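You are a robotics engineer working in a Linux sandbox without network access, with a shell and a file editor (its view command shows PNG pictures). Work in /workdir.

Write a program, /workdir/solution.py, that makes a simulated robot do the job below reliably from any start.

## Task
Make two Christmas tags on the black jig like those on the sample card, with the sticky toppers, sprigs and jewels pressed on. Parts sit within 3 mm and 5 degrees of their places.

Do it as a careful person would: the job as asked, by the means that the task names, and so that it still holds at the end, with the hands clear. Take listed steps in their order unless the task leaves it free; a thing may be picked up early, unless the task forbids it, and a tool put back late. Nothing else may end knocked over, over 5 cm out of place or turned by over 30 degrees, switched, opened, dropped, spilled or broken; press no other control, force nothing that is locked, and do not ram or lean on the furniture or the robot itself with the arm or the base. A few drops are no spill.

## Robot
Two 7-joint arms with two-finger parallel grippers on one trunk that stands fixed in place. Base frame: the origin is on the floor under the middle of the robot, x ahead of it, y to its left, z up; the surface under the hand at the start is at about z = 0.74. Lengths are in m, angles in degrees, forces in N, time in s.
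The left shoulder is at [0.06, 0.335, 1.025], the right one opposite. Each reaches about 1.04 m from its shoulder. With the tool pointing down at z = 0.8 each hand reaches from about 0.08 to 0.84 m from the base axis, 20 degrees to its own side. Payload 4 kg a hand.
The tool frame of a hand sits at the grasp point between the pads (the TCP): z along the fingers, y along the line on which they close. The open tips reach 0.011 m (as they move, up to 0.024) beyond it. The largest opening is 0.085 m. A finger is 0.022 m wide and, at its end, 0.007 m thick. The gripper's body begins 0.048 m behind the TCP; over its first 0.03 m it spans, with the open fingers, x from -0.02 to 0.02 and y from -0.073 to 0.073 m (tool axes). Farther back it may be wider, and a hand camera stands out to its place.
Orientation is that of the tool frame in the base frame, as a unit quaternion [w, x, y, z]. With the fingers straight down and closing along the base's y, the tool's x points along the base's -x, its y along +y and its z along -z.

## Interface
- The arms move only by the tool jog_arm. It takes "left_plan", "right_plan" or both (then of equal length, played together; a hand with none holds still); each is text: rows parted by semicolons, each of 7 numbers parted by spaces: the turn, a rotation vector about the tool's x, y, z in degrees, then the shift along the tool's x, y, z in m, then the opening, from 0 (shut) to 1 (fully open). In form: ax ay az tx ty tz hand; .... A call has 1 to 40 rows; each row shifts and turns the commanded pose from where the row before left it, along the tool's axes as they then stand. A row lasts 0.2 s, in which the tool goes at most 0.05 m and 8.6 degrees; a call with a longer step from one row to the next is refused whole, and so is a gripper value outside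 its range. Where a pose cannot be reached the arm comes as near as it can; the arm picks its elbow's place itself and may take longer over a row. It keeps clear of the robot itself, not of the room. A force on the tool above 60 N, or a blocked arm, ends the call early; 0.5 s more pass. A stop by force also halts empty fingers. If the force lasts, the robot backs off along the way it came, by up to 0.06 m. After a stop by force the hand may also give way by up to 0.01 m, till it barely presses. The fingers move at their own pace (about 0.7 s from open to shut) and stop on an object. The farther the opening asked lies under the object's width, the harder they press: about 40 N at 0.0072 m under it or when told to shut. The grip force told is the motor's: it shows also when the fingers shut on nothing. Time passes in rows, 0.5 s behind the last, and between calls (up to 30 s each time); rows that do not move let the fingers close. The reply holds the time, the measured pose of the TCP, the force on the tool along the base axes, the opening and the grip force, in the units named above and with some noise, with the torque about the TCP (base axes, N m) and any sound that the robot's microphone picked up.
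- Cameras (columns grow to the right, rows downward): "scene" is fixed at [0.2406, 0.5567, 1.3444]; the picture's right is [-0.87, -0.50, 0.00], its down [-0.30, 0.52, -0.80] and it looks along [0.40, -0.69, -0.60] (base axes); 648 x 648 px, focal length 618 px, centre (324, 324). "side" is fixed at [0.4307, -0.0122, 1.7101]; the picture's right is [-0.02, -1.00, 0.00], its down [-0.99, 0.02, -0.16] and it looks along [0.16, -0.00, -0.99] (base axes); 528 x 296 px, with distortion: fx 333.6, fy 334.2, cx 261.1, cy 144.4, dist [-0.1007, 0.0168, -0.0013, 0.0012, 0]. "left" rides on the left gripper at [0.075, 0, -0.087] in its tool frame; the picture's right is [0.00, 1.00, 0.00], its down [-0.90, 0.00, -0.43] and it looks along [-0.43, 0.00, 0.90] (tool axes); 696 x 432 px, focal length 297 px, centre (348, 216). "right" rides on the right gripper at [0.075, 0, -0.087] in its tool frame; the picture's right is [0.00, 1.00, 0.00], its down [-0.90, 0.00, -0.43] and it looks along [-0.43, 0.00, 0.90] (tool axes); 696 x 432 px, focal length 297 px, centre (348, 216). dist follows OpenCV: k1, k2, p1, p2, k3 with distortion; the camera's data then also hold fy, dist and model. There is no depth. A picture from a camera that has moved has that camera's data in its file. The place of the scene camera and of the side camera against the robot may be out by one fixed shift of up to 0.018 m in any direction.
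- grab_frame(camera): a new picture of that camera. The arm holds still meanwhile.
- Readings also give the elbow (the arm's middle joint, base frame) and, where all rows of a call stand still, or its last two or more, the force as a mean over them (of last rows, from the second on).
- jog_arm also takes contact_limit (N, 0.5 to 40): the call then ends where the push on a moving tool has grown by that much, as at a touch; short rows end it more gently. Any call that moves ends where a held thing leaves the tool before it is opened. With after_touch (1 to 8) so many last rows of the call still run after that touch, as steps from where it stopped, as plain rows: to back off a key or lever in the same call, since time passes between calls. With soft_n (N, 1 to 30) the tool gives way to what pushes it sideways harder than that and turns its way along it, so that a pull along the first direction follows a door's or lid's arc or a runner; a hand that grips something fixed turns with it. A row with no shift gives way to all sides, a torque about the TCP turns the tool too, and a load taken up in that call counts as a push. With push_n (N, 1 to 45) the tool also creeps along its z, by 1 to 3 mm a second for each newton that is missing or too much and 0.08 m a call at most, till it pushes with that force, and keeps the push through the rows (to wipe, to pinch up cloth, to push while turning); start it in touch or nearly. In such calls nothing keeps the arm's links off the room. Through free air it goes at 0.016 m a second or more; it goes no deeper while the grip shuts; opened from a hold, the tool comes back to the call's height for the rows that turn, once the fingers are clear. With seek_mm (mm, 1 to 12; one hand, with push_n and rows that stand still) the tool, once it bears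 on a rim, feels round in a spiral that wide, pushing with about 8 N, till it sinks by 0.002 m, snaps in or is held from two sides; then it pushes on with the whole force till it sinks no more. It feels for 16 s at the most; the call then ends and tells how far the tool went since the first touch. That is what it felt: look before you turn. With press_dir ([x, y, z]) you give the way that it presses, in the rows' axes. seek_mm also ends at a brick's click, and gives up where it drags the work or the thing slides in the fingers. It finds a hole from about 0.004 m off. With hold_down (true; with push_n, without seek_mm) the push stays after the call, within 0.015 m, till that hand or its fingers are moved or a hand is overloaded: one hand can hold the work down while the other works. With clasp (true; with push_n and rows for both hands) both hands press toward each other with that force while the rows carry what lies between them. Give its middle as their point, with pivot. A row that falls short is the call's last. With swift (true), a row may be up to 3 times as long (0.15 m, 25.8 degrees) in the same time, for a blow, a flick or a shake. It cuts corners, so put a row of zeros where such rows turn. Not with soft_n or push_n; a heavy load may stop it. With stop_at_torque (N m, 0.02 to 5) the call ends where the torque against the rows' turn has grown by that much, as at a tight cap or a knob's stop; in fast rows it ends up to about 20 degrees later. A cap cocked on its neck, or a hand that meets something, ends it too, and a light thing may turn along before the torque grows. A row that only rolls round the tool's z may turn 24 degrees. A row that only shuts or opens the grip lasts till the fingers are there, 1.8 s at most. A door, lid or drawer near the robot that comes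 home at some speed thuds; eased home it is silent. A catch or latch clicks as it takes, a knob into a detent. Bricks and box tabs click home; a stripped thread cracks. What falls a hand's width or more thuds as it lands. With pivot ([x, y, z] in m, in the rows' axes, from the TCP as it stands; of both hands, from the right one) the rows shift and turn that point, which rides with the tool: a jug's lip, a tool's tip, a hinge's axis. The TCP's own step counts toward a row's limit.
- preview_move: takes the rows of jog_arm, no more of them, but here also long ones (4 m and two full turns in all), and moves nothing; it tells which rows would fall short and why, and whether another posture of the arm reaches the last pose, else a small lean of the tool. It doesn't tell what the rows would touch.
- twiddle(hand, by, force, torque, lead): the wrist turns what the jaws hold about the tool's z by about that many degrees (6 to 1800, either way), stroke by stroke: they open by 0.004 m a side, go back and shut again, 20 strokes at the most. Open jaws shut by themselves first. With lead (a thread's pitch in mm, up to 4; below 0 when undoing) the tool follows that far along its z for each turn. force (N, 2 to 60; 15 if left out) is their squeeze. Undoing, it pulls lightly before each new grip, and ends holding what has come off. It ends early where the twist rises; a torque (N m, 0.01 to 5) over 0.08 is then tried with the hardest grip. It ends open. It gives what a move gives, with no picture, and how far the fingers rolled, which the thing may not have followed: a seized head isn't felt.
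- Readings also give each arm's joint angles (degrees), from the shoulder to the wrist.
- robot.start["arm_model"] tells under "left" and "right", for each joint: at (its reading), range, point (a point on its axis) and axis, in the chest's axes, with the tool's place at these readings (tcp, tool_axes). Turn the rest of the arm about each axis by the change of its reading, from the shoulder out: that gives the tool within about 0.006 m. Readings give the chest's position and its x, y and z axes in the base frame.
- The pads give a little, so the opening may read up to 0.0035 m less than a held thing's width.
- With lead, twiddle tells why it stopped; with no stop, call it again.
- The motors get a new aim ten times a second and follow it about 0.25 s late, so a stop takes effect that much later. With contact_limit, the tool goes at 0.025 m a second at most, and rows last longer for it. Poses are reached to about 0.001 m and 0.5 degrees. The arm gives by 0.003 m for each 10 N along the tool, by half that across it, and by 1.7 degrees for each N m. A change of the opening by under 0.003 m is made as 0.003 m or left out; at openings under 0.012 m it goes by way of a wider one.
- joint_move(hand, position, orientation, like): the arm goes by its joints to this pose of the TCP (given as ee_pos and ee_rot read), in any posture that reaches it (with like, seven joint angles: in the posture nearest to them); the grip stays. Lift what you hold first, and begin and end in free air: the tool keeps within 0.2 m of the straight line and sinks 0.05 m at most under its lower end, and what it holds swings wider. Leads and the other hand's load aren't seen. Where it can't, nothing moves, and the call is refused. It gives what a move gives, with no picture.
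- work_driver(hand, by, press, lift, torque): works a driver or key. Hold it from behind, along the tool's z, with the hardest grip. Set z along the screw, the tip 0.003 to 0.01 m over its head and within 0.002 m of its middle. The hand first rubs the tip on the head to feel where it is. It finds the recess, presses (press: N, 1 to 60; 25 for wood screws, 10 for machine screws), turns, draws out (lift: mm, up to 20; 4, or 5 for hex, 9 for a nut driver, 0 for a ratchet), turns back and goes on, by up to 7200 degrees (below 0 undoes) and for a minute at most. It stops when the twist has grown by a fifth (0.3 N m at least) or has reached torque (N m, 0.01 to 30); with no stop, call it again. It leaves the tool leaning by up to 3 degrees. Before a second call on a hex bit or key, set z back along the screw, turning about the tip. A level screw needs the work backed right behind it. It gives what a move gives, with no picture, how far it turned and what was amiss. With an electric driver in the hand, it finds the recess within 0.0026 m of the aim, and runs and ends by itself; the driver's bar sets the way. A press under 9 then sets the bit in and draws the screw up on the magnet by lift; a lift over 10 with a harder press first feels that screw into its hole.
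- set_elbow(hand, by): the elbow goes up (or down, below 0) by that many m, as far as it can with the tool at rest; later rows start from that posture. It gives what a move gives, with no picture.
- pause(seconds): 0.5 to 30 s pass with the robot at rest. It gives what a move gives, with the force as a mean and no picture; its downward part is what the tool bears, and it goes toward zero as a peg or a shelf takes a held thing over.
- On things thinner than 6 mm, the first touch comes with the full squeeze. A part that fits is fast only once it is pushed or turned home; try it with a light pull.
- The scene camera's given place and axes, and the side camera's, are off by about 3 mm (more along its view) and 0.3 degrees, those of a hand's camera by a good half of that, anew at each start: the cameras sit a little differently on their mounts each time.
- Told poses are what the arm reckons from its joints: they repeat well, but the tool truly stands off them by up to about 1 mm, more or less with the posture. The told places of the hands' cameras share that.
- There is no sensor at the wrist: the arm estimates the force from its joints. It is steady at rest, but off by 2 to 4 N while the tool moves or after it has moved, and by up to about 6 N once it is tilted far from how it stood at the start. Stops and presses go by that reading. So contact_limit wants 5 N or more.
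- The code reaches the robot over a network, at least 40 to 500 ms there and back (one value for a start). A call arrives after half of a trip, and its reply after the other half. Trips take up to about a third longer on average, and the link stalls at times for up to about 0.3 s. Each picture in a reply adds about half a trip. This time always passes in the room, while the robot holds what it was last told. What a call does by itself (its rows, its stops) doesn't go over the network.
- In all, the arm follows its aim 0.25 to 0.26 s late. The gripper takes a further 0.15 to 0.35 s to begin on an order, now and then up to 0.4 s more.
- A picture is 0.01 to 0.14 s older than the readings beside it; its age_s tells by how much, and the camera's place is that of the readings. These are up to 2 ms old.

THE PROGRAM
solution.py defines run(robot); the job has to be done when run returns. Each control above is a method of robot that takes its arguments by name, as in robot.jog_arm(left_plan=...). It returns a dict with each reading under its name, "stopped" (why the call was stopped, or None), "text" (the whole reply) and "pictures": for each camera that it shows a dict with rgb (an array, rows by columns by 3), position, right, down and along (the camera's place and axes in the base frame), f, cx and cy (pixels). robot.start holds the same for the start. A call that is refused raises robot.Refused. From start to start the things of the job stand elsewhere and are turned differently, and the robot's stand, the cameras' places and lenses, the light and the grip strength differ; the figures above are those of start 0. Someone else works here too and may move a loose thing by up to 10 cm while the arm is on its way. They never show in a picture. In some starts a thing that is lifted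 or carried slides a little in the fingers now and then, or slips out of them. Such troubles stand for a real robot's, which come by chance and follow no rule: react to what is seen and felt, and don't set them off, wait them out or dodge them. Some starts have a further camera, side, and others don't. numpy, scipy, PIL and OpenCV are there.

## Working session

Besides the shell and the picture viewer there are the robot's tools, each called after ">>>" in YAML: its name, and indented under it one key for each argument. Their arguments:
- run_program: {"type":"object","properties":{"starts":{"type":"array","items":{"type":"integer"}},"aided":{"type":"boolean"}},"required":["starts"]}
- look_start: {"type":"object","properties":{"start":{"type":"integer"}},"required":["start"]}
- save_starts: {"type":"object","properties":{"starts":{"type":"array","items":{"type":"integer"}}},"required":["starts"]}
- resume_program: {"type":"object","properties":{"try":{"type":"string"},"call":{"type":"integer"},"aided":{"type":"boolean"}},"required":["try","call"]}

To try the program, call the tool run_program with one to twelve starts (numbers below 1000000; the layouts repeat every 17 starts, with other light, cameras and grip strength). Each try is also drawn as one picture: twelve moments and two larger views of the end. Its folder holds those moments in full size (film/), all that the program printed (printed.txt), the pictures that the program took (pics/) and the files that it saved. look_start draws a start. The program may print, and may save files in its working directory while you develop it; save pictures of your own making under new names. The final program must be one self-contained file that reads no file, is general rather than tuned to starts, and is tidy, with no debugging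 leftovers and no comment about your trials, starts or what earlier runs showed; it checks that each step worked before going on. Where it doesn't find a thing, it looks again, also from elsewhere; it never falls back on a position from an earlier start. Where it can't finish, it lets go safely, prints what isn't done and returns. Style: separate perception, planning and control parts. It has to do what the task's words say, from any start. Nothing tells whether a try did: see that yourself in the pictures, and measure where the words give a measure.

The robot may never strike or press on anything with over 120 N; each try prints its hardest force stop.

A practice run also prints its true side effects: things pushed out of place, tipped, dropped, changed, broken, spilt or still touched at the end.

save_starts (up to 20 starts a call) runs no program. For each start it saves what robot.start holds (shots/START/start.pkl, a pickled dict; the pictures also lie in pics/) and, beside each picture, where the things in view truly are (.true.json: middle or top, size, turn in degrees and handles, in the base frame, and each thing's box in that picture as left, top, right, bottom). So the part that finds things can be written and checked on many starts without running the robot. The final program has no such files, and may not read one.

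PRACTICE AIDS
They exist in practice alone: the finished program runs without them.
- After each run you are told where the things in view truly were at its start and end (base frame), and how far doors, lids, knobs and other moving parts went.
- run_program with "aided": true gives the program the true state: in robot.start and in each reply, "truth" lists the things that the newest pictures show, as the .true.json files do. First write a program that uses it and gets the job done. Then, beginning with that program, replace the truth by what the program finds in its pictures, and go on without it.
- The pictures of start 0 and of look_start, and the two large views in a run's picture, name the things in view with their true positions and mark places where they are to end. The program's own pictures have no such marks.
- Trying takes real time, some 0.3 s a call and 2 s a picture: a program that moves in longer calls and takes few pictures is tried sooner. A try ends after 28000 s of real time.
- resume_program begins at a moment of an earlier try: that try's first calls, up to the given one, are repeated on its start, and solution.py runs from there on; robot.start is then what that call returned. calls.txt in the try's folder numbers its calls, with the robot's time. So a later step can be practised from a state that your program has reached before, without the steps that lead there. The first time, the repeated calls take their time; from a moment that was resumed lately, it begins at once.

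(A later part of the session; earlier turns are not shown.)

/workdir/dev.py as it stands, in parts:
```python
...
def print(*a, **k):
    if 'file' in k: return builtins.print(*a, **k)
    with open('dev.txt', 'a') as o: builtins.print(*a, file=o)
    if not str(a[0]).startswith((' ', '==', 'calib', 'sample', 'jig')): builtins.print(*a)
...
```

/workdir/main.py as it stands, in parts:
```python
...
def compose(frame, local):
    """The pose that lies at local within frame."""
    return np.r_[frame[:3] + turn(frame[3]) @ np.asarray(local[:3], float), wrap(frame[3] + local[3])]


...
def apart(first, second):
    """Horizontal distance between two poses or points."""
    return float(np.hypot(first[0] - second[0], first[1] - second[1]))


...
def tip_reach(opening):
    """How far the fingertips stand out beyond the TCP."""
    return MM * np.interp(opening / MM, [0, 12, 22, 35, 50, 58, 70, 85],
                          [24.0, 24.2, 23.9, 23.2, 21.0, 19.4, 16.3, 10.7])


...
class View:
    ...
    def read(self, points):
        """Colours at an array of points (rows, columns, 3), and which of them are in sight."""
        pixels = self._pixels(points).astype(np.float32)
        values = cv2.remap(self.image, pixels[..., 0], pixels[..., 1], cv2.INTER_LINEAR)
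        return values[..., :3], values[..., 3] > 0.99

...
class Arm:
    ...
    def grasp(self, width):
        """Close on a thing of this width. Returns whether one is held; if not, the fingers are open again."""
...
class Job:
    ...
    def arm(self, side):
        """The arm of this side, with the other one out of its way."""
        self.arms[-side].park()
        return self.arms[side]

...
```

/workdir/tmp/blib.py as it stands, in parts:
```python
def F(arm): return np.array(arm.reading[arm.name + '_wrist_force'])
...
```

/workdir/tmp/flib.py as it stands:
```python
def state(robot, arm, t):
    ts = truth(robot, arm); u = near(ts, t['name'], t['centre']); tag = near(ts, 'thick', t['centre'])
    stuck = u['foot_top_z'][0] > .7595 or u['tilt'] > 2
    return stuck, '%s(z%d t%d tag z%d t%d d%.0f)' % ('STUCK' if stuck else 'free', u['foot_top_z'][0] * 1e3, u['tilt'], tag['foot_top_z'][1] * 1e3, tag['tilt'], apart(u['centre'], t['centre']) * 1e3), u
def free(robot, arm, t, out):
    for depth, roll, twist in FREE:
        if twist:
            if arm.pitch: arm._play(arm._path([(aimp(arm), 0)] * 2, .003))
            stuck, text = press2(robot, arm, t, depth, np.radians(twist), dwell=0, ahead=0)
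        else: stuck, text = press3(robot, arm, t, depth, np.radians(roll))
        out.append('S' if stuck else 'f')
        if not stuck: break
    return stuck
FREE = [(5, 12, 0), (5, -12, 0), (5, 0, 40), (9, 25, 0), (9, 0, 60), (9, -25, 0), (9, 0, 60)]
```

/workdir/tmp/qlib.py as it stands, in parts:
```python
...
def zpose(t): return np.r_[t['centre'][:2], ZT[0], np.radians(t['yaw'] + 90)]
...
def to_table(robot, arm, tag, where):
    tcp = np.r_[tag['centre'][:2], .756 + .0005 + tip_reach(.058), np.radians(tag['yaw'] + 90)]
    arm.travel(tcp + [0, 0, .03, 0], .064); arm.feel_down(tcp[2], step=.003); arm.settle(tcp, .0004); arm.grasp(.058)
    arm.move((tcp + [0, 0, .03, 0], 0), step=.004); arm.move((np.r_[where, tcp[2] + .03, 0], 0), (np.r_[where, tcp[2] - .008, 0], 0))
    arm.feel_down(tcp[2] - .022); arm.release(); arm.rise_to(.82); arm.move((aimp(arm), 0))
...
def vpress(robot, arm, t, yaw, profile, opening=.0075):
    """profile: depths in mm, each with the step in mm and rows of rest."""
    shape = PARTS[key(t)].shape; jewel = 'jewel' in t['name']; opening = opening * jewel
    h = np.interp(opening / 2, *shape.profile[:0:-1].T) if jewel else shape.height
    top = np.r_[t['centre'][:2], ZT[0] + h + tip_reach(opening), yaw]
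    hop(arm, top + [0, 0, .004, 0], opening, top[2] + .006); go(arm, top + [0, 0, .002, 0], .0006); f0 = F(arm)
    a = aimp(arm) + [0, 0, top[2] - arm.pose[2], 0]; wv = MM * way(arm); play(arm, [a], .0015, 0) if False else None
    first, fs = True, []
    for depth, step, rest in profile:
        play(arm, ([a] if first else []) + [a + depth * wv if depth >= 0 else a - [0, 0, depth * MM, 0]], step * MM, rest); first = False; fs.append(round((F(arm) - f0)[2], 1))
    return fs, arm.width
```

>>> resume_program:
  try: "041_start5"
  call: 438
  aided: true

```text
start 5: the program crashed; ended at 1924 s after 922 calls; force stops 0; side effects: none; picture: runs/045_start5/film.png
truly, at the start (base frame, m): thick rainbow tag middle [0.59, 0.241, 0.763], turned -84.0 degrees; white joy topper middle [0.444, 0.192, 0.765], turned -84.0 degrees; fir sprig middle [0.632, 0.173, 0.765], turned -84.0 degrees; berry sprig middle [0.577, 0.166, 0.765], turned -84.0 degrees; silver jewel middle [0.523, 0.16, 0.765], turned -84.0 degrees; thick burgundy tag middle [0.613, -0.202, 0.763], turned -85.0 degrees; gold joy topper middle [0.461, -0.182, 0.765], turned -85.0 degrees; gold jewel middle [0.641, -0.126, 0.765], turned -85.0 degrees; gold jewel middle [0.586, -0.131, 0.765], turned -85.0 degrees; gold jewel middle [0.532, -0.136, 0.765], turned -85.0 degrees; letter s block middle [0.495, -0.29, 0.752], turned -85.0 degrees; burgundy trimmings board middle [0.545, -0.175, 0.751], turned -85.0 degrees; letter x block middle [0.575, -0.29, 0.752], turned -93.0 degrees; letter r block middle [0.495, -0.355, 0.752], turned -88.0 degrees; red wedge middle [0.575, -0.355, 0.75], turned -90.0 degrees; letter e block middle [0.655, -0.29, 0.752], turned -95.0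 degrees
truly, at the end (base frame, m): thick rainbow tag middle [0.524, 0.069, 0.757], turned -90.0 degrees; white joy topper middle [0.521, 0.069, 0.761], turned -90.0 degrees; fir sprig middle [0.555, 0.072, 0.761], turned -82.0 degrees; berry sprig middle [0.484, 0.077, 0.761], turned -90.0 degrees; silver jewel middle [0.493, 0.05, 0.761], turned 55.0 degrees; thick burgundy tag middle [0.525, -0.017, 0.757], turned -90.0 degrees; gold joy topper middle [0.517, -0.019, 0.76], turned -93.0 degrees; gold jewel middle [0.48, -0.01, 0.761], turned -86.0 degrees; gold jewel middle [0.553, -0.005, 0.761], turned -88.0 degrees; gold jewel middle [0.496, -0.033, 0.761], turned -74.0 degrees; burgundy trimmings board middle [0.545, -0.174, 0.751], turned -85.0 degrees; sample card middle [0.685, 0.025, 0.745], turned -90.0 degrees; rainbow trimmings board middle [0.528, 0.201, 0.751], turned -84.0 degrees; red album page middle [0.509, 0.38, 0.757], turned -90.0 degrees; letter e block middle [0.655, -0.29, 0.752], turned -95.0 degrees; gold album cover middle [0.595, 0.38, 0.757], turned -90.0 degrees
525 -17 z756-758 t0 4
lost 1 11 480 -10 z758-764 t0
Traceback (most recent call last):
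  File "solution.py", line 1953, in run
    if t is None or t['tilt'] > 2 or apart(t['centre'], compose(zpose(tag), places[k])) > .006: print('lost', k, r, ft(t)); print(sorted(count.items())); return
                                                                                                                                  ~~~~~~^^^^^^^^^^^^^^^
TypeError: '<' not supported between instances of 'bool' and 'str'
```

```bash
cd /workdir && cat runs/045_start5/detail.txt | cut -c1-100; head -16 runs/045_start5/log.txt | cut -c1-200
```

```text
0 A 0 None True True [np.float64(5.5), np.float64(0.2), np.float64(-1.8)] 0.0
0 A 1 None False False [np.float64(6.2), np.float64(-0.5), np.float64(-0.4)] 0.0076
0 A 2 None False True [np.float64(3.9), np.float64(-1.2), np.float64(-1.1)] 0.0073
0 A 3 None True True [np.float64(6.8), np.float64(-0.7), np.float64(-0.2)] 0.0073
1 B 0 True True True [np.float64(5.6), np.float64(0.4), np.float64(-0.9)] 0.0
1 B 1 False True True [np.float64(4.5), np.float64(0.1), np.float64(-0.7)] 0.0073
1 B 2 False False True [np.float64(3.3), np.float64(0.1), np.float64(0.0)] 0.0081
1 B 3 True True True [np.float64(3.9), np.float64(0.8), np.float64(0.2)] 0.0076
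2 C 0 True True True [np.float64(12.1), np.float64(1.6), np.float64(0.6)] 0.0
2 C 1 True False False [np.float64(8.8), np.float64(-1.5), np.float64(-1.7)] 0.0073
2 C 2 False False True [np.float64(11.2), np.float64(1.6), np.float64(0.6)] 0.0067
2 C 3 True False True [np.float64(10.5), np.float64(-1.2), np.float64(-2.6)] 0.0073
3 A 0 True True True [np.float64(5.8), np.float64(-0.9), np.float64(-1.2)] 0.0
3 A 1 False True True [np.float64(5.9), np.float64(-0.4), np.float64(-0.1)] 0.0073
3 A 2 False False False [np.float64(5.5), np.float64(0.0), np.float64(-0.2)] 0.0081
3 A 3 False False True [np.float64(5.9), np.float64(-0.5), np.float64(-0.9)] 0.0081
4 B 0 False True True [np.float64(4.1), np.float64(0.3), np.float64(-1.3)] 0.0
4 B 1 False False True [np.float64(6.7), np.float64(0.4), np.float64(-0.7)] 0.0073
4 B 2 False False True [np.float64(5.9), np.float64(0.8), np.float64(-0.3)] 0.0081
4 B 3 False False True [np.float64(6.3), np.float64(2.1), np.float64(0.9)] 0.0073
5 C 0 False True True [np.float64(10.3), np.float64(-1.0), np.float64(-1.1)] 0.0
5 C 1 False False True [np.float64(10.4), np.float64(0.6), np.float64(0.5)] 0.0073
5 C 2 False False False [np.float64(11.4), np.float64(0.8), np.float64(-0.9)] 0.0076
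5 C 3 False True True [np.float64(11.7), np.float64(-0.2), np.float64(1.0)] 0.0081
6 A 0 False True True [np.float64(5.3), np.float64(-0.7), np.float64(-1.5)] 0.0
6 A 1 False True True [np.float64(4.3), np.float64(-0.9), np.float64(-0.4)] 0.0073
6 A 2 False False True [np.float64(5.6), np.float64(-1.3), np.float64(-0.6)] 0.0076
6 A 3 False False True [np.float64(6.5), np.float64(0.3), np.float64(0.9)] 0.0073
7 B 0 True True True [np.float64(5.3), np.float64(1.1), np.float64(0.6)] 0.0
7 B 1 True False True [np.float64(3.7), np.float64(0.9), np.float64(-0.4)] 0.0073
7 B 2 False False False [np.float64(4.1), np.float64(-0.1), np.float64(-0.7)] 0.0076
7 B 3 False True True [np.float64(5.5), np.float64(0.1), np.float64(-1.3)] 0.0081
CLING 8 0 [np.float64(11.7), np.float64(0.7), np.float64(-0.2)] 0.0
8 C 1 False False False [np.float64(12.6), np.float64(1.5), np.float64(1.0)] 0.0081
8 C 2 False False False [np.float64(9.5), np.float64(0.6), np.float64(-0.1)] 0.0073
8 C 3 True True True [np.float64(10.9), np.float64(0.1), np.float64(-1.2)] 0.0081
9 A 0 None True True [np.float64(5.4), np.float64(-0.4), np.float64(-0.8)] 0.0
9 A 1 False False True [np.float64(5.2), np.float64(0.6), np.float64(-0.4)] 0.0073
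9 A 2 False False True [np.float64(7.3), np.float64(0.5), np.float64(0.5)] 0.0076
9 A 3 True False True [np.float64(7.3), np.float64(1.0), np.float64(1.3)] 0.0073
10 B 0 False True True [np.float64(5.6), np.float64(-0.1), np.float64(-0.4)] 0.0
10 B 1 False False True [np.float64(4.4), np.float64(-0.4), np.float64(1.1)] 0.0073
CLING 10 2 [np.float64(3.6), np.float64(-0.6), np.float64(-1.8)] 0.0081
10 B 3 False False False [np.float64(5.4), np.float64(0.9), np.float64(-1.0)] 0.0081
11 C 0 False True True [np.float64(8.2), np.float64(-1.4), np.float64(-0.9)] 0.0
2 718.3 right 15 [] [20.9, 374.2, 140.0] [0.5387, -0.017, 0.8585] F [-1.7, 0.8, -1.8] w 0.0853 0.1  []
4 724.9 right 4 [] [16.0, -1.0, 54.1] [0.5225, -0.0186, 0.8047] F [1.0, 0.1, -1.8] w 0.0645 0.1  []
5 727.7 right 10 ['contact_limit'] [0.0, 0.0, 28.7] [0.5225, -0.0188, 0.7756] F [1.3, 0.2, -1.2] w 0.0645 0.0  []
6 728.6 right 1 ['contact_limit'] [-1.5, 0.8, -0.4] [0.5244, -0.0177, 0.7765] F [0.7, 2.0, -1.4] w 0.0645 0.1  []
7 729.6 right 1 ['contact_limit'] [0.3, -0.2, 0.4] [0.5242, -0.0179, 0.7764] F [0.7, 2.0, -1.3] w 0.0645 0.0  []
8 730.5 right 1 ['contact_limit'] [0.1, -0.1, 0.3] [0.5234, -0.0184, 0.7754] F [0.9, 2.4, -1.2] w 0.0645 0.1  []
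9 731.5 right 1 ['contact_limit'] [-0.4, 0.3, -0.4] [0.5245, -0.0178, 0.7767] F [0.5, 1.9, -2.1] w 0.0645 0.0  []
10 733.6 right 1 [] [0.0, 0.0, 0.0] [0.5255, -0.0182, 0.7777] F [0.1, -0.9, 1.5] w 0.0543 1.0  []
11 735.0 right 1 [] [0.0, 0.0, 0.0] [0.524, -0.0176, 0.7755] F [-0.7, 0.3, 0.1] w 0.0645 0.0  []
12 737.5 right 9 [] [1.5, -0.8, -28.5] [0.5226, -0.0186, 0.805] F [-0.6, 1.5, -3.0] w 0.0645 0.0  []
13 739.8 right 8 [] [139.0, -22.0, 38.0] [0.3831, -0.0414, 0.7674] F [-1.5, 0.9, -1.5] w 0.0645 0.0  []
14 743.2 right 14 ['contact_limit'] [0.0, 0.0, 13.4] [0.3841, -0.0409, 0.7578] F [1.5, 1.7, 0.8] w 0.0645 0.2 stopped in row 13 (right hand): the force on the tool changed by as much as was asked; the
15 745.2 right 6 [] [0.1, 0.0, -62.3] [0.3834, -0.0407, 0.8205] F [1.0, 0.9, -2.9] w 0.0645 0.0  []
16 746.3 right 2 [] [0.0, 0.0, 0.0] [0.3834, -0.0407, 0.8202] F [1.0, 0.9, -2.8] w 0.0645 0.1  []
20 750.6 right 12 [] [-134.1, 35.6, 28.6] [0.5205, -0.0178, 0.7909] F [0.2, 0.6, -1.5] w 0.0 19.5  []
21 751.7 right 2 [] [-0.3, 0.9, 1.4] [0.5213, -0.0168, 0.7892] F [0.1, 0.2, -0.2] w 0.0 19.6  []
```

```bash
cd /workdir && ./py - <<'E'
s=open('tmp/qlib.py').read()
s=s.replace(".756 + .0005 + tip_reach(.058)",".756 - .002 + tip_reach(.058)").replace("arm.grasp(.058)\n","assert arm.grasp(.058)\n").replace("(np.r_[where, tcp[2] - .008, 0], 0)","(np.r_[where, tcp[2] - .006, 0], 0)").replace("fs.append(round((F(arm) - f0)[2], 1))","fs.append(round(float((F(arm) - f0)[2]), 1))")
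open('tmp/qlib.py','w').write(s)
s=open('tmp/x28.py').read()
s=s.replace("print(sorted(count.items())); return","print(sorted(count.items(), key=str)); return")
s=s.replace("if t is None or t['tilt'] > 2 or apart(t['centre'], compose(zpose(tag), places[k])) > .006:","if t is None or t['tilt'] > 2 or apart(t['centre'], compose(zpose(tag), places[k])) > .009:")
open('tmp/x28.py','w').write(s)
E
cat main.py tmp/xlib.py tmp/blib.py tmp/tlib.py tmp/flib.py tmp/qlib.py tmp/x28.py > solution.py; ./py -c "import solution"
```

```text
(no output)
```

>>> resume_program:
  try: "041_start5"
  call: 438
  aided: true

```text
start 5: the program ran to its end; ended at 1844 s after 862 calls; force stops 0; side effects: none; picture: runs/046_start5/film.png
truly, at the start (base frame, m): thick rainbow tag middle [0.59, 0.241, 0.763], turned -84.0 degrees; white joy topper middle [0.444, 0.192, 0.765], turned -84.0 degrees; fir sprig middle [0.632, 0.173, 0.765], turned -84.0 degrees; berry sprig middle [0.577, 0.166, 0.765], turned -84.0 degrees; silver jewel middle [0.523, 0.16, 0.765], turned -84.0 degrees; thick burgundy tag middle [0.613, -0.202, 0.763], turned -85.0 degrees; gold joy topper middle [0.461, -0.182, 0.765], turned -85.0 degrees; gold jewel middle [0.641, -0.126, 0.765], turned -85.0 degrees; gold jewel middle [0.586, -0.131, 0.765], turned -85.0 degrees; gold jewel middle [0.532, -0.136, 0.765], turned -85.0 degrees; letter s block middle [0.495, -0.29, 0.752], turned -85.0 degrees; burgundy trimmings board middle [0.545, -0.175, 0.751], turned -85.0 degrees; letter x block middle [0.575, -0.29, 0.752], turned -93.0 degrees; letter r block middle [0.495, -0.355, 0.752], turned -88.0 degrees; red wedge middle [0.575, -0.355, 0.75], turned -90.0 degrees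; letter e block middle [0.655, -0.29, 0.752], turned -95.0 degrees
truly, at the end (base frame, m): thick rainbow tag middle [0.524, 0.069, 0.757], turned -90.0 degrees; white joy topper middle [0.521, 0.069, 0.761], turned -90.0 degrees; fir sprig middle [0.555, 0.072, 0.761], turned -82.0 degrees; berry sprig middle [0.484, 0.077, 0.761], turned -90.0 degrees; silver jewel middle [0.493, 0.05, 0.761], turned 55.0 degrees; thick burgundy tag middle [0.363, -0.042, 0.741], turned -96.0 degrees; gold joy topper middle [0.361, -0.041, 0.744], turned -98.0 degrees; gold jewel middle [0.32, -0.022, 0.745], turned -89.0 degrees; gold jewel middle [0.393, -0.037, 0.745], turned -84.0 degrees; gold jewel middle [0.33, -0.055, 0.745], turned -93.0 degrees; burgundy trimmings board middle [0.545, -0.174, 0.751], turned -85.0 degrees; red album page middle [0.509, 0.38, 0.757], turned -90.0 degrees; letter s block middle [0.495, -0.29, 0.752], turned -85.0 degrees; rainbow trimmings board middle [0.528, 0.201, 0.751], turned -84.0 degrees; gold album cover middle [0.595, 0.38, 0.757], turned -90.0 degrees; page rest middle [0.595, 0.38, 0.748], turned -90.0 degrees
386 -40 z740-742 t0 4
lost 1 10 320 -22 z742-748 t0
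[(('A', 'jewel', 'CLING'), 2), (('A', 'jewel', 'was False', 'nogrip'), 2), (('A', 'jewel', 'was False', True), 3), (('A', 'jewel', 'was None', False), 1), (('A', 'jewel', 'was None', True), 2), (('A', 'jewel', 'was True', True), 2), (('A', 'joy', 'was False', True), 1), (('A', 'joy', 'was None', True), 1), (('A', 'joy', 'was True', True), 2), (('B', 'jewel', 'was False', 'nogrip'), 1), (('B', 'jewel', 'was False', False), 1), (('B', 'jewel', 'was False', True), 2), (('B', 'jewel', 'was None', False), 1), (('B', 'jewel', 'was True', True), 4), (('B', 'joy', 'was False', True), 2), (('B', 'joy', 'was True', True), 2), (('C', 'jewel', 'was False', 'nogrip'), 2), (('C', 'jewel', 'was False', False), 1), (('C', 'jewel', 'was False', True), 2), (('C', 'jewel', 'was True', 'nogrip'), 1), (('C', 'jewel', 'was True', True), 3), (('C', 'joy', 'was False', True), 1), (('C', 'joy', 'was True', True), 2)]
```

```bash
cd /workdir && cat runs/046_start5/detail.txt | cut -c1-100
```

```text
0 A 0 None True True [8.6, 0.3, -0.7] 0.0
0 A 1 None True True [7.6, -1.2, -2.4] 0.0073
0 A 2 None False True [5.8, -0.2, -0.3] 0.0076
0 A 3 None True True [9.1, 0.1, -0.9] 0.0073
1 B 0 True True True [6.6, 0.4, 1.9] 0.0
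1 B 1 True True True [4.8, 0.1, 0.6] 0.0073
1 B 2 False False True [4.0, -0.1, -0.2] 0.0081
1 B 3 True True True [7.3, 1.0, -0.4] 0.0073
2 C 0 True True True [14.8, -0.5, -0.6] 0.0
2 C 1 True False False [14.8, 1.3, -1.3] 0.0073
2 C 2 False False True [12.5, 0.0, -0.5] 0.0081
2 C 3 True True True [13.1, 0.7, -0.2] 0.0073
3 A 0 True True True [7.9, 0.1, -1.1] 0.0
3 A 1 False True True [5.5, -0.6, -2.2] 0.0073
CLING 3 2 [9.1, 1.2, -0.3] 0.0081
3 A 3 True True True [5.6, -1.1, -2.8] 0.0081
4 B 0 False True True [7.2, 0.3, -1.1] 0.0
4 B 1 False True True [6.3, 0.8, -1.5] 0.0073
4 B 2 None False True [4.0, 0.2, -0.3] 0.0076
4 B 3 False True True [7.4, 1.3, -1.1] 0.0073
5 C 0 False True True [14.5, -0.1, -1.2] 0.0
5 C 1 False True True [15.2, -0.1, 0.3] 0.0073
5 C 2 False False False [11.1, -0.5, 0.4] 0.0076
5 C 3 False True True [12.1, -0.9, -1.7] 0.0081
6 A 0 False True True [7.1, -0.3, -1.5] 0.0
6 A 1 False True True [7.9, -0.2, -0.8] 0.0073
6 A 2 False False False [6.9, 0.0, 0.3] 0.0076
6 A 3 False True True [8.4, 1.4, -0.4] 0.0081
7 B 0 True True True [3.9, -0.9, -1.7] 0.0
7 B 1 True True True [6.8, 2.1, 1.6] 0.0073
7 B 2 False False False [3.6, 0.5, 0.5] 0.0076
7 B 3 True True True [3.5, -2.2, -2.3] 0.0081
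8 C 0 True True True [12.2, -0.8, -0.3] 0.0
8 C 1 True True True [12.5, -1.6, -1.3] 0.0073
8 C 2 False False False [12.9, 0.3, 1.2] 0.0076
8 C 3 True True True [11.7, -0.6, -1.0] 0.0081
9 A 0 True True True [9.4, 1.4, 0.6] 0.0
9 A 1 True True True [9.4, 1.2, -0.1] 0.0073
9 A 2 False False False [7.0, -1.5, -2.4] 0.0081
CLING 9 3 [7.3, -1.3, -1.0] 0.0073
10 B 0 False True True [5.4, -1.4, -1.5] 0.0
```

View /workdir/runs/046_start5/film.png

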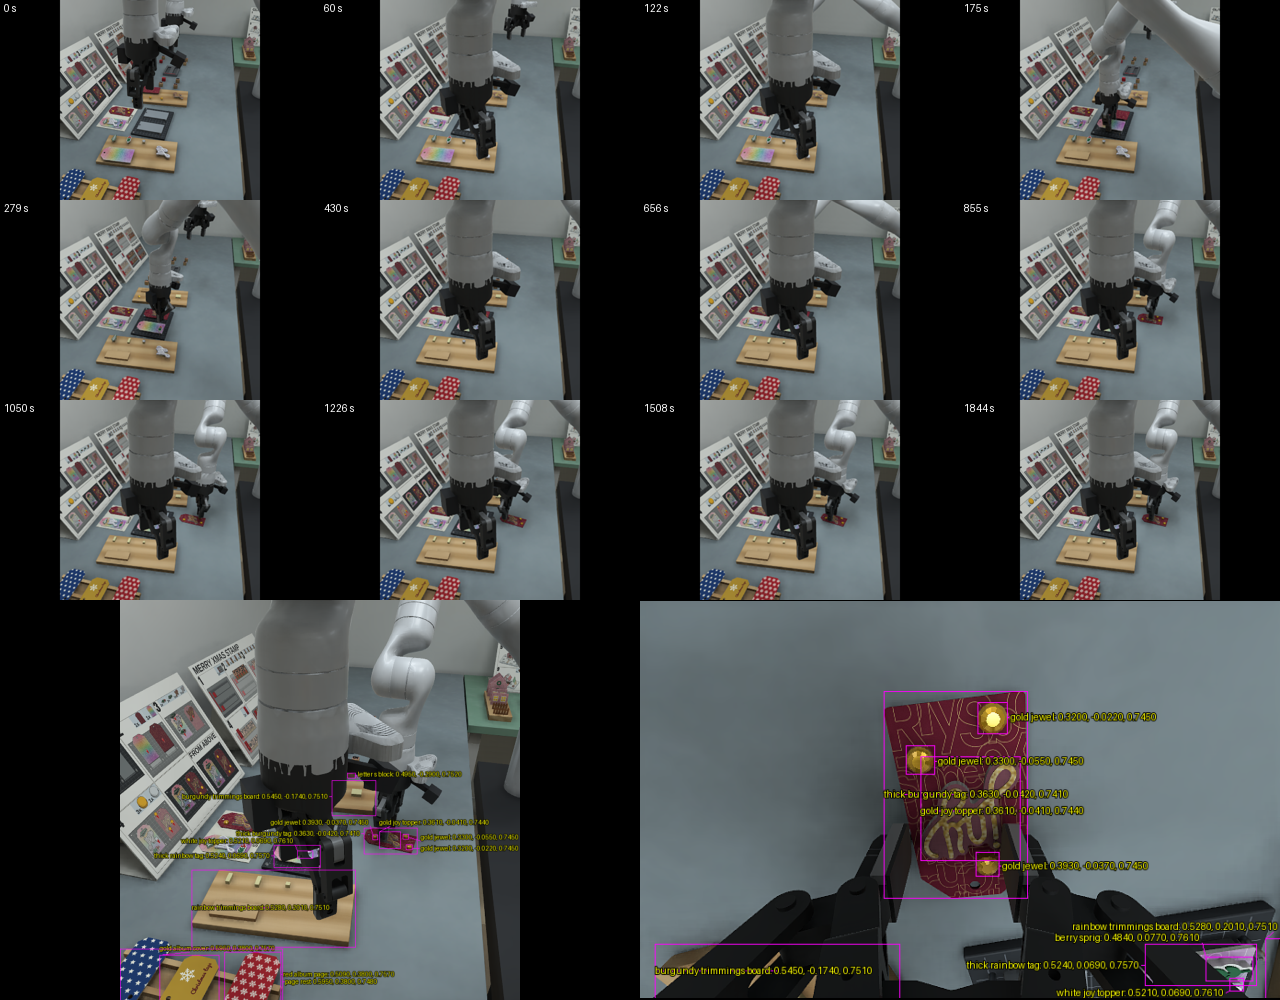

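```bash
cd /workdir && awk '$1>=133 && $1<=150' runs/041_start5/log.txt | cut -c1-190; grep -A12 "berry sprig on the rainbow tag LAY" runs/041_start13/dev.txt | cut -c1-200 | head -30; grep -B3 -A3 "left the tool" runs/041_start13/log.txt | head -9| cut -c1-190; grep -A22 "silver jewel on the rainbow tag LAY 0" runs/041_start8/dev.txt | cut -c1-180
```

```text
133 254.2 left 1 G [0.0, -0.5, 0.1] [0.5777, 0.1647, 0.787] F [0.7, 0.5, 2.0] w 0.0224 0.2 
134 255.2 left 1 G [0.2, 0.2, -0.4] [0.5775, 0.1646, 0.7872] F [0.5, 0.3, 2.1] w 0.0224 0.1 
135 256.6 left 1 - [0.0, 0.0, 0.0] [0.5776, 0.1646, 0.7872] F [0.5, 0.5, 2.0] w 0.0151 17.0 
136 259.4 left 10 - [82.9, 99.5, -7.3] [0.4823, 0.0756, 0.7947] F [-0.4, 0.8, 1.0] w 0.0151 17.0 
138 261.1 left 2 G [-0.0, -1.6, 3.0] [0.4851, 0.0753, 0.7912] F [-0.6, 0.4, 0.9] w 0.0151 17.7 
139 262.0 left 1 G [-0.2, 0.9, -0.4] [0.4837, 0.0752, 0.7916] F [0.2, 0.6, 0.8] w 0.0151 16.6 
140 263.0 left 1 G [-0.3, -0.1, -0.1] [0.4836, 0.0761, 0.7917] F [0.0, 1.4, 0.8] w 0.0151 17.1 
141 263.9 left 1 G [0.3, -0.2, 0.0] [0.4836, 0.0761, 0.7916] F [0.1, 1.4, 0.8] w 0.0151 17.3 
142 265.2 left 3 G [0.0, 0.0, 5.4] [0.4835, 0.0755, 0.7861] F [1.2, 1.2, 1.8] w 0.0151 16.7 
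143 268.0 left 9 G [0.0, 0.0, 8.9] [0.4843, 0.0751, 0.7829] F [-0.2, 0.2, 1.4] w 0.0151 17.1 stopped in row 9 (left hand): the force on the tool changed by as much as was asked; the c
145 270.6 left 1 - [0.0, 0.0, 0.0] [0.4843, 0.0752, 0.7829] F [-0.2, 0.2, 1.1] w 0.0151 7.2 
146 271.8 left 4 - [-0.4, 0.0, -42.5] [0.4835, 0.0757, 0.8152] F [0.1, 0.3, -0.9] w 0.0132 0.0 stopped in row 3 (left hand): the held thing left the tool; the commanded pose is now the 
147 272.9 left 2 - [-0.1, 0.0, -10.2] [0.4835, 0.0763, 0.8254] F [1.8, 2.0, -0.1] w 0.0189 0.1 
148 276.3 left 13 - [-28.5, -36.0, 0.1] [0.5342, 0.0733, 0.8257] F [-2.5, 0.3, 0.8] w 0.0853 0.0 
150 279.5 left 9 - [41.4, 24.9, 3.0] [0.4843, 0.0771, 0.8226] F [1.6, 0.2, 0.8] w 0.0 13.3 
== berry sprig on the rainbow tag LAY 0 (633.3 -22.6 758.0 0.1) t 219.6 cpu 31 call 129
      tri (726.0 71.4 762.3 -1.8) q ['0.91', '0.85']
   approach v33 (726.2 72.0 762.0 -2.1) -> (725.9 71.4 762.0 -1.8) grip (-0.0 -0.7 25.7 90.0) pitch -3 spin 0 off 0.0 gap 3.5 TRUE 726 72 z762 yaw -2 tilt 0
   grasp True call 143 want 15.2 got 15.2 force 18.4 at (726.4 70.7 787.9 88.5)
   seized clear 1.3 pitch -3
      STOP call 144 t=246.1 [0.6929, 0.0367, 0.8035] stopped in row 4 (left hand): the held thing left the tool; the commanded pose is now the measured o
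berry sprig on the rainbow tag: it slipped from the fingers
== berry sprig on the rainbow tag LAY 1 (633.3 -22.6 758.0 0.1) t 248.6 cpu 38 call 146
      track v34 rainbow tag rel (-0.7 0.6 0.0 0.1) abs (675.0 -30.7 756.0 0.0) q 0.85 freez 2.0 TRUE 675 -31 z756 yaw 0 tilt 0
      track v35 rainbow tag rel (-0.2 0.6 0.0 -0.0) abs (675.6 -30.7 756.0 -0.1) q 0.98 freez 1.5 TRUE 675 -31 z756 yaw 0 tilt 0
      track v35 berry sprig rel (-1.6 -4.6 0.0 -6.6) abs (632.2 -27.1 758.0 -6.6) q -0.08 TRUE 725 76 z762 yaw -2 tilt 0
      track v36 rainbow tag rel (-0.6 0.6 0.0 0.1) abs (675.2 -30.8 756.0 0.0) q 0.86 freez 2.4 TRUE 675 -31 z756 yaw 0 tilt 0
      track v37 rainbow tag rel (-0.4 0.6 0.0 0.0) abs (675.4 -30.8 756.0 -0.1) q 0.98 freez 1.7 TRUE 675 -31 z756 yaw 0 tilt 0
      track v37 berry sprig rel (-0.1 -2.2 0.0 -4.8) abs (633.5 -24.8 758.0 -4.7) q 0.07 TRUE 725 76 z762 yaw -2 tilt 0
   inspect False call 154
      tri (725.3 76.5 761.6 -1.6) q ['0.91', '0.85']
   approach v40 (725.1 76.4 762.0 -2.0) -> (725.2 76.3 762.0 -1.4) grip (-0.0 -0.7 25.7 90.0) pitch -3 spin 0 off 0.0 gap 3.5 TRUE 725 76 z762 yaw -2 tilt 0
   grasp True call 167 want 15.2 got 15.2 force 17.4 at (725.2 75.4 788.2 88.6)
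   seized clear 1.6 pitch -3
      track v41 rainbow tag rel (-0.0 0.5 0.0 0.0) abs (675.7 -30.8 756.0 -0.0) q 0.94 freez 1.6 TRUE 675 -31 z756 yaw 0 tilt 0
141 242.5 left 5 G [-0.5, 0.0, 9.1] [0.7253, 0.071, 0.7871] F [0.7, 1.4, 2.0] w 0.0222 0.1 
142 243.3 left 1 G [0.3, -0.6, 0.1] [0.7263, 0.0708, 0.7871] F [0.2, 0.1, 1.1] w 0.0222 0.1 
143 244.7 left 1 - [0.0, 0.0, 0.0] [0.7264, 0.0707, 0.7872] F [0.4, 0.5, 0.9] w 0.0152 18.4 
144 246.1 left 10 - [97.3, 92.4, -3.1] [0.6929, 0.0367, 0.8035] F [-0.2, 0.9, -0.3] w 0.0105 0.0 stopped in row 4 (left hand): the held thing left the tool; the commanded pose is now the 
145 247.3 left 1 - [0.0, 0.0, 0.0] [0.6927, 0.0367, 0.8034] F [0.3, 0.1, -0.1] w 0.0183 0.1 
146 248.6 left 3 - [1.2, -0.0, -20.8] [0.6932, 0.0366, 0.8246] F [0.5, 0.7, 0.5] w 0.0183 0.2 
147 251.8 left 13 - [47.9, -32.7, 0.2] [0.6845, -0.027, 0.8241] F [-0.6, 1.8, 0.3] w 0.085 0.1 
--
351 567.0 left 2 G [0.8, -0.2, 1.9] [0.6448, -0.0498, 0.7884] F [0.8, 1.1, 2.2] w 0.0097 0.2 
== silver jewel on the rainbow tag LAY 0 (594.6 -49.8 758.0 -0.3) t 419.2 cpu 73 call 265
      tri (634.9 62.4 761.6 -3.0) q ['1.00', '1.00']
   approach v69 (634.8 62.3 762.0 -3.0) -> (634.8 62.8 762.0 -3.0) grip (0.0 0.0 25.3 126.0) pitch 0 spin 252 off 0.7 gap 3.5 TRUE 635 62 z762 yaw -3 tilt 0
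   grasp True call 277 want 11.9 got 11.6 force 15.2 at (634.0 62.0 787.2 14.7)
   seized clear 1.0 pitch 0
      track v70 rainbow tag rel (0.7 -0.8 0.0 -0.0) abs (625.5 -32.3 756.0 -0.0) q 0.96 freez 0.6 TRUE 625 -32 z756 yaw 0 tilt 0
      held v70 slide (0.0 -0.3 -2.7 0.0) abs (594.4 -49.5 766.6 -0.5) q 0.81 TRUE 595 -50 z769 yaw 108 tilt 1
      track v71 rainbow tag rel (0.7 -0.8 0.0 0.2) abs (625.5 -32.3 756.0 0.3) q 0.98 freez 0.5 TRUE 626 -32 z756 yaw 0 tilt 0
      held v71 slide (-1.5 -0.4 -0.2 0.0) abs (595.6 -52.1 758.0 0.0) q 0.86 TRUE 595 -52 z758 yaw 108 tilt 1
      track v72 rainbow tag rel (-0.7 0.9 0.0 -0.0) abs (624.1 -30.6 756.0 -0.0) q 0.99 freez 1.0 TRUE 624 -31 z756 yaw 0 tilt 0
      track v72 silver jewel rel (0.7 -1.9 0.0 0.0) abs (594.0 -50.5 758.0 -0.0) q 0.71 TRUE 594 -51 z758 yaw 109 tilt 0
      track v73 rainbow tag rel (-0.9 0.6 0.0 0.0) abs (623.9 -30.8 756.0 0.0) q 0.99 freez 1.2 TRUE 624 -31 z756 yaw 0 tilt 0
      track v73 silver jewel rel (0.9 -1.9 0.0 0.0) abs (594.1 -50.8 758.0 0.0) q 0.91 TRUE 594 -51 z758 yaw 109 tilt 0
   inspect False call 293
silver jewel on the rainbow tag: it is not in its place
== silver jewel on the rainbow tag LAY 1 (593.1 -48.9 758.0 0.0) t 465.4 cpu 80 call 293
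      track v74 rainbow tag rel (-0.7 0.9 0.0 0.0) abs (624.2 -30.5 756.0 0.0) q 0.98 freez 1.0 TRUE 624 -31 z756 yaw 0 tilt 0
      track v74 silver jewel rel (0.8 -1.9 0.0 0.0) abs (594.2 -50.4 758.0 0.0) q 0.71 TRUE 594 -51 z758 yaw 109 tilt 0
      track v75 rainbow tag rel (-0.7 0.8 0.0 -0.1) abs (624.1 -30.6 756.0 -0.1) q 0.99 freez 0.7 TRUE 624 -31 z756 yaw 0 tilt 0
      track v75 silver jewel rel (1.0 -2.0 0.0 0.0) abs (594.3 -50.6 758.0 -0.1) q 0.94 TRUE 594 -51 z758 yaw 109 tilt 0
   inspect False call 297
      tri (594.6 -51.1 759.3 -3.0) q ['1.00', '0.85']
   approach v78 (592.4 -50.3 762.0 -3.0) -> (594.6 -51.1 759.3 -3.0) grip (1.2 -1.6 25.3 126.0) pitch 0 spin 0 off 0.7 gap 1.8 TRUE 594 -51 z758 yaw 109 tilt 0
```

```bash
cd /workdir && awk '($1>=383 && $1<=396) || ($1>=324 && $1<=334)' runs/041_start8/log.txt | cut -c1-190; grep -B2 -A3 "call 390\|call 330" runs/041_start8/dev.txt | cut -c1-170
```

```text
324 516.2 left 2 - [-0.0, 0.3, 0.0] [0.6391, -0.04, 0.8246] F [-0.3, 1.9, 0.8] w 0.0852 0.1 
326 520.5 left 17 - [28.7, 25.7, 2.5] [0.5941, -0.0514, 0.8216] F [1.6, 1.7, 0.0] w 0.01 0.0 
328 522.3 left 5 - [0.3, -0.1, 31.0] [0.5944, -0.0517, 0.7904] F [0.4, 1.8, 2.2] w 0.01 0.0 
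329 523.1 left 1 G [0.1, 0.2, 1.2] [0.5943, -0.0517, 0.7893] F [0.6, 1.8, 1.7] w 0.01 0.0 
330 525.6 left 7 - [-1.3, 0.6, 7.1] [0.5944, -0.0525, 0.7877] F [1.7, 4.2, 7.2] w 0.0104 0.2 
332 528.0 left 8 - [1.3, -0.6, -9.5] [0.5934, -0.0522, 0.7913] F [1.9, 3.2, 1.0] w 0.01 0.0 
334 529.6 left 4 - [-0.4, -0.2, -29.8] [0.5941, -0.0517, 0.8215] F [1.2, 1.5, -0.1] w 0.01 0.0 
383 591.0 left 18 - [70.5, 445.3, -175.0] [0.4202, 0.3822, 0.9971] F [1.3, 1.9, 1.0] w 0.0852 0.1 
384 592.0 left 2 - [1.6, -1.6, -2.6] [0.4197, 0.3799, 1.0001] F [1.2, 2.7, -0.2] w 0.0852 0.1 
385 595.7 right 15 - [-74.7, 353.3, 177.5] [0.6553, -0.1019, 0.8215] F [-1.3, -1.8, 0.9] w 0.0096 0.0 
387 597.5 right 5 - [0.2, -0.1, 31.0] [0.6551, -0.1018, 0.7906] F [-0.1, -0.3, -0.5] w 0.0096 0.1 
388 598.5 right 2 G [-1.3, -1.2, 1.3] [0.6562, -0.1036, 0.7897] F [-0.1, -0.9, -0.1] w 0.0096 0.1 
389 600.5 right 7 - [1.1, -0.9, 7.4] [0.6556, -0.1032, 0.7851] F [1.6, 1.4, 2.9] w 0.01 0.7 
390 602.4 right 4 - [0.6, -0.5, 2.9] [0.6564, -0.1027, 0.7875] F [-0.4, 2.3, 9.4] w 0.0 12.0 
392 605.2 right 10 - [-1.8, 1.3, -12.4] [0.6559, -0.1035, 0.7921] F [-1.0, 1.2, -1.2] w 0.008 0.0 
394 606.9 right 5 - [1.1, 1.2, -30.2] [0.6548, -0.1014, 0.8212] F [0.5, -0.7, -0.8] w 0.008 0.1 
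395 608.0 right 2 - [-1.9, -1.4, -1.1] [0.6565, -0.1033, 0.8223] F [-0.2, 1.2, -1.3] w 0.008 0.1 
      track v82 silver jewel rel (-0.7 -0.7 0.0 0.0) abs (592.8 -49.6 758.0 0.0) q 0.97 TRUE 593 -50 z758 yaw 112 tilt 0
      track v83 silver jewel rel (0.2 -0.2 0.0 0.0) abs (593.0 -49.8 758.0 0.0) q 1.00 TRUE 593 -50 z758 yaw 112 tilt 0
   press F [1.1 2.4 5.5] calls 1 dz 0.5 (594.4 -52.5 788.0 119.7) pitch -0 w 10.4 call 330
    followed v85 -0.25 TRUE 594 -50 z758 yaw 112 tilt 0
      track v86 silver jewel rel (1.5 0.6 0.0 0.0) abs (594.5 -49.1 758.0 0.0) q 1.00 TRUE 594 -50 z758 yaw 112 tilt 0
      track v87 rainbow tag rel (1.1 0.8 0.0 0.0) abs (625.9 -30.7 756.0 0.0) q 0.98 freez 1.2 TRUE 626 -31 z756 yaw 0 tilt 0
--
== gold jewel on the burgundy tag PRESS 0 (656.2 -104.5 758.0 -0.4) t 586.3 cpu 91 call 382
      track v103 gold jewel rel (-0.2 -0.0 0.0 0.0) abs (656.1 -103.3 758.0 -0.4) q 0.91 TRUE 656 -103 z758 yaw 1 tilt 0
   press F [-0.3  3.2  9.5] calls 2 dz 0.2 (656.4 -102.7 787.7 -15.3) pitch -0 w 0.0 call 390
    followed v105 -0.25 TRUE 656 -104 z758 yaw 1 tilt 0
      track v106 gold jewel rel (-0.5 -0.3 0.0 0.0) abs (655.6 -103.5 758.0 -0.4) q 0.98 TRUE 656 -104 z758 yaw 1 tilt 0
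      track v107 burgundy tag rel (-0.3 -1.4 0.0 0.2) abs (624.5 -118.9 756.0 0.2) q 0.95 freez 0.0 TRUE 625 -118 z756 yaw 0 tilt 0
```

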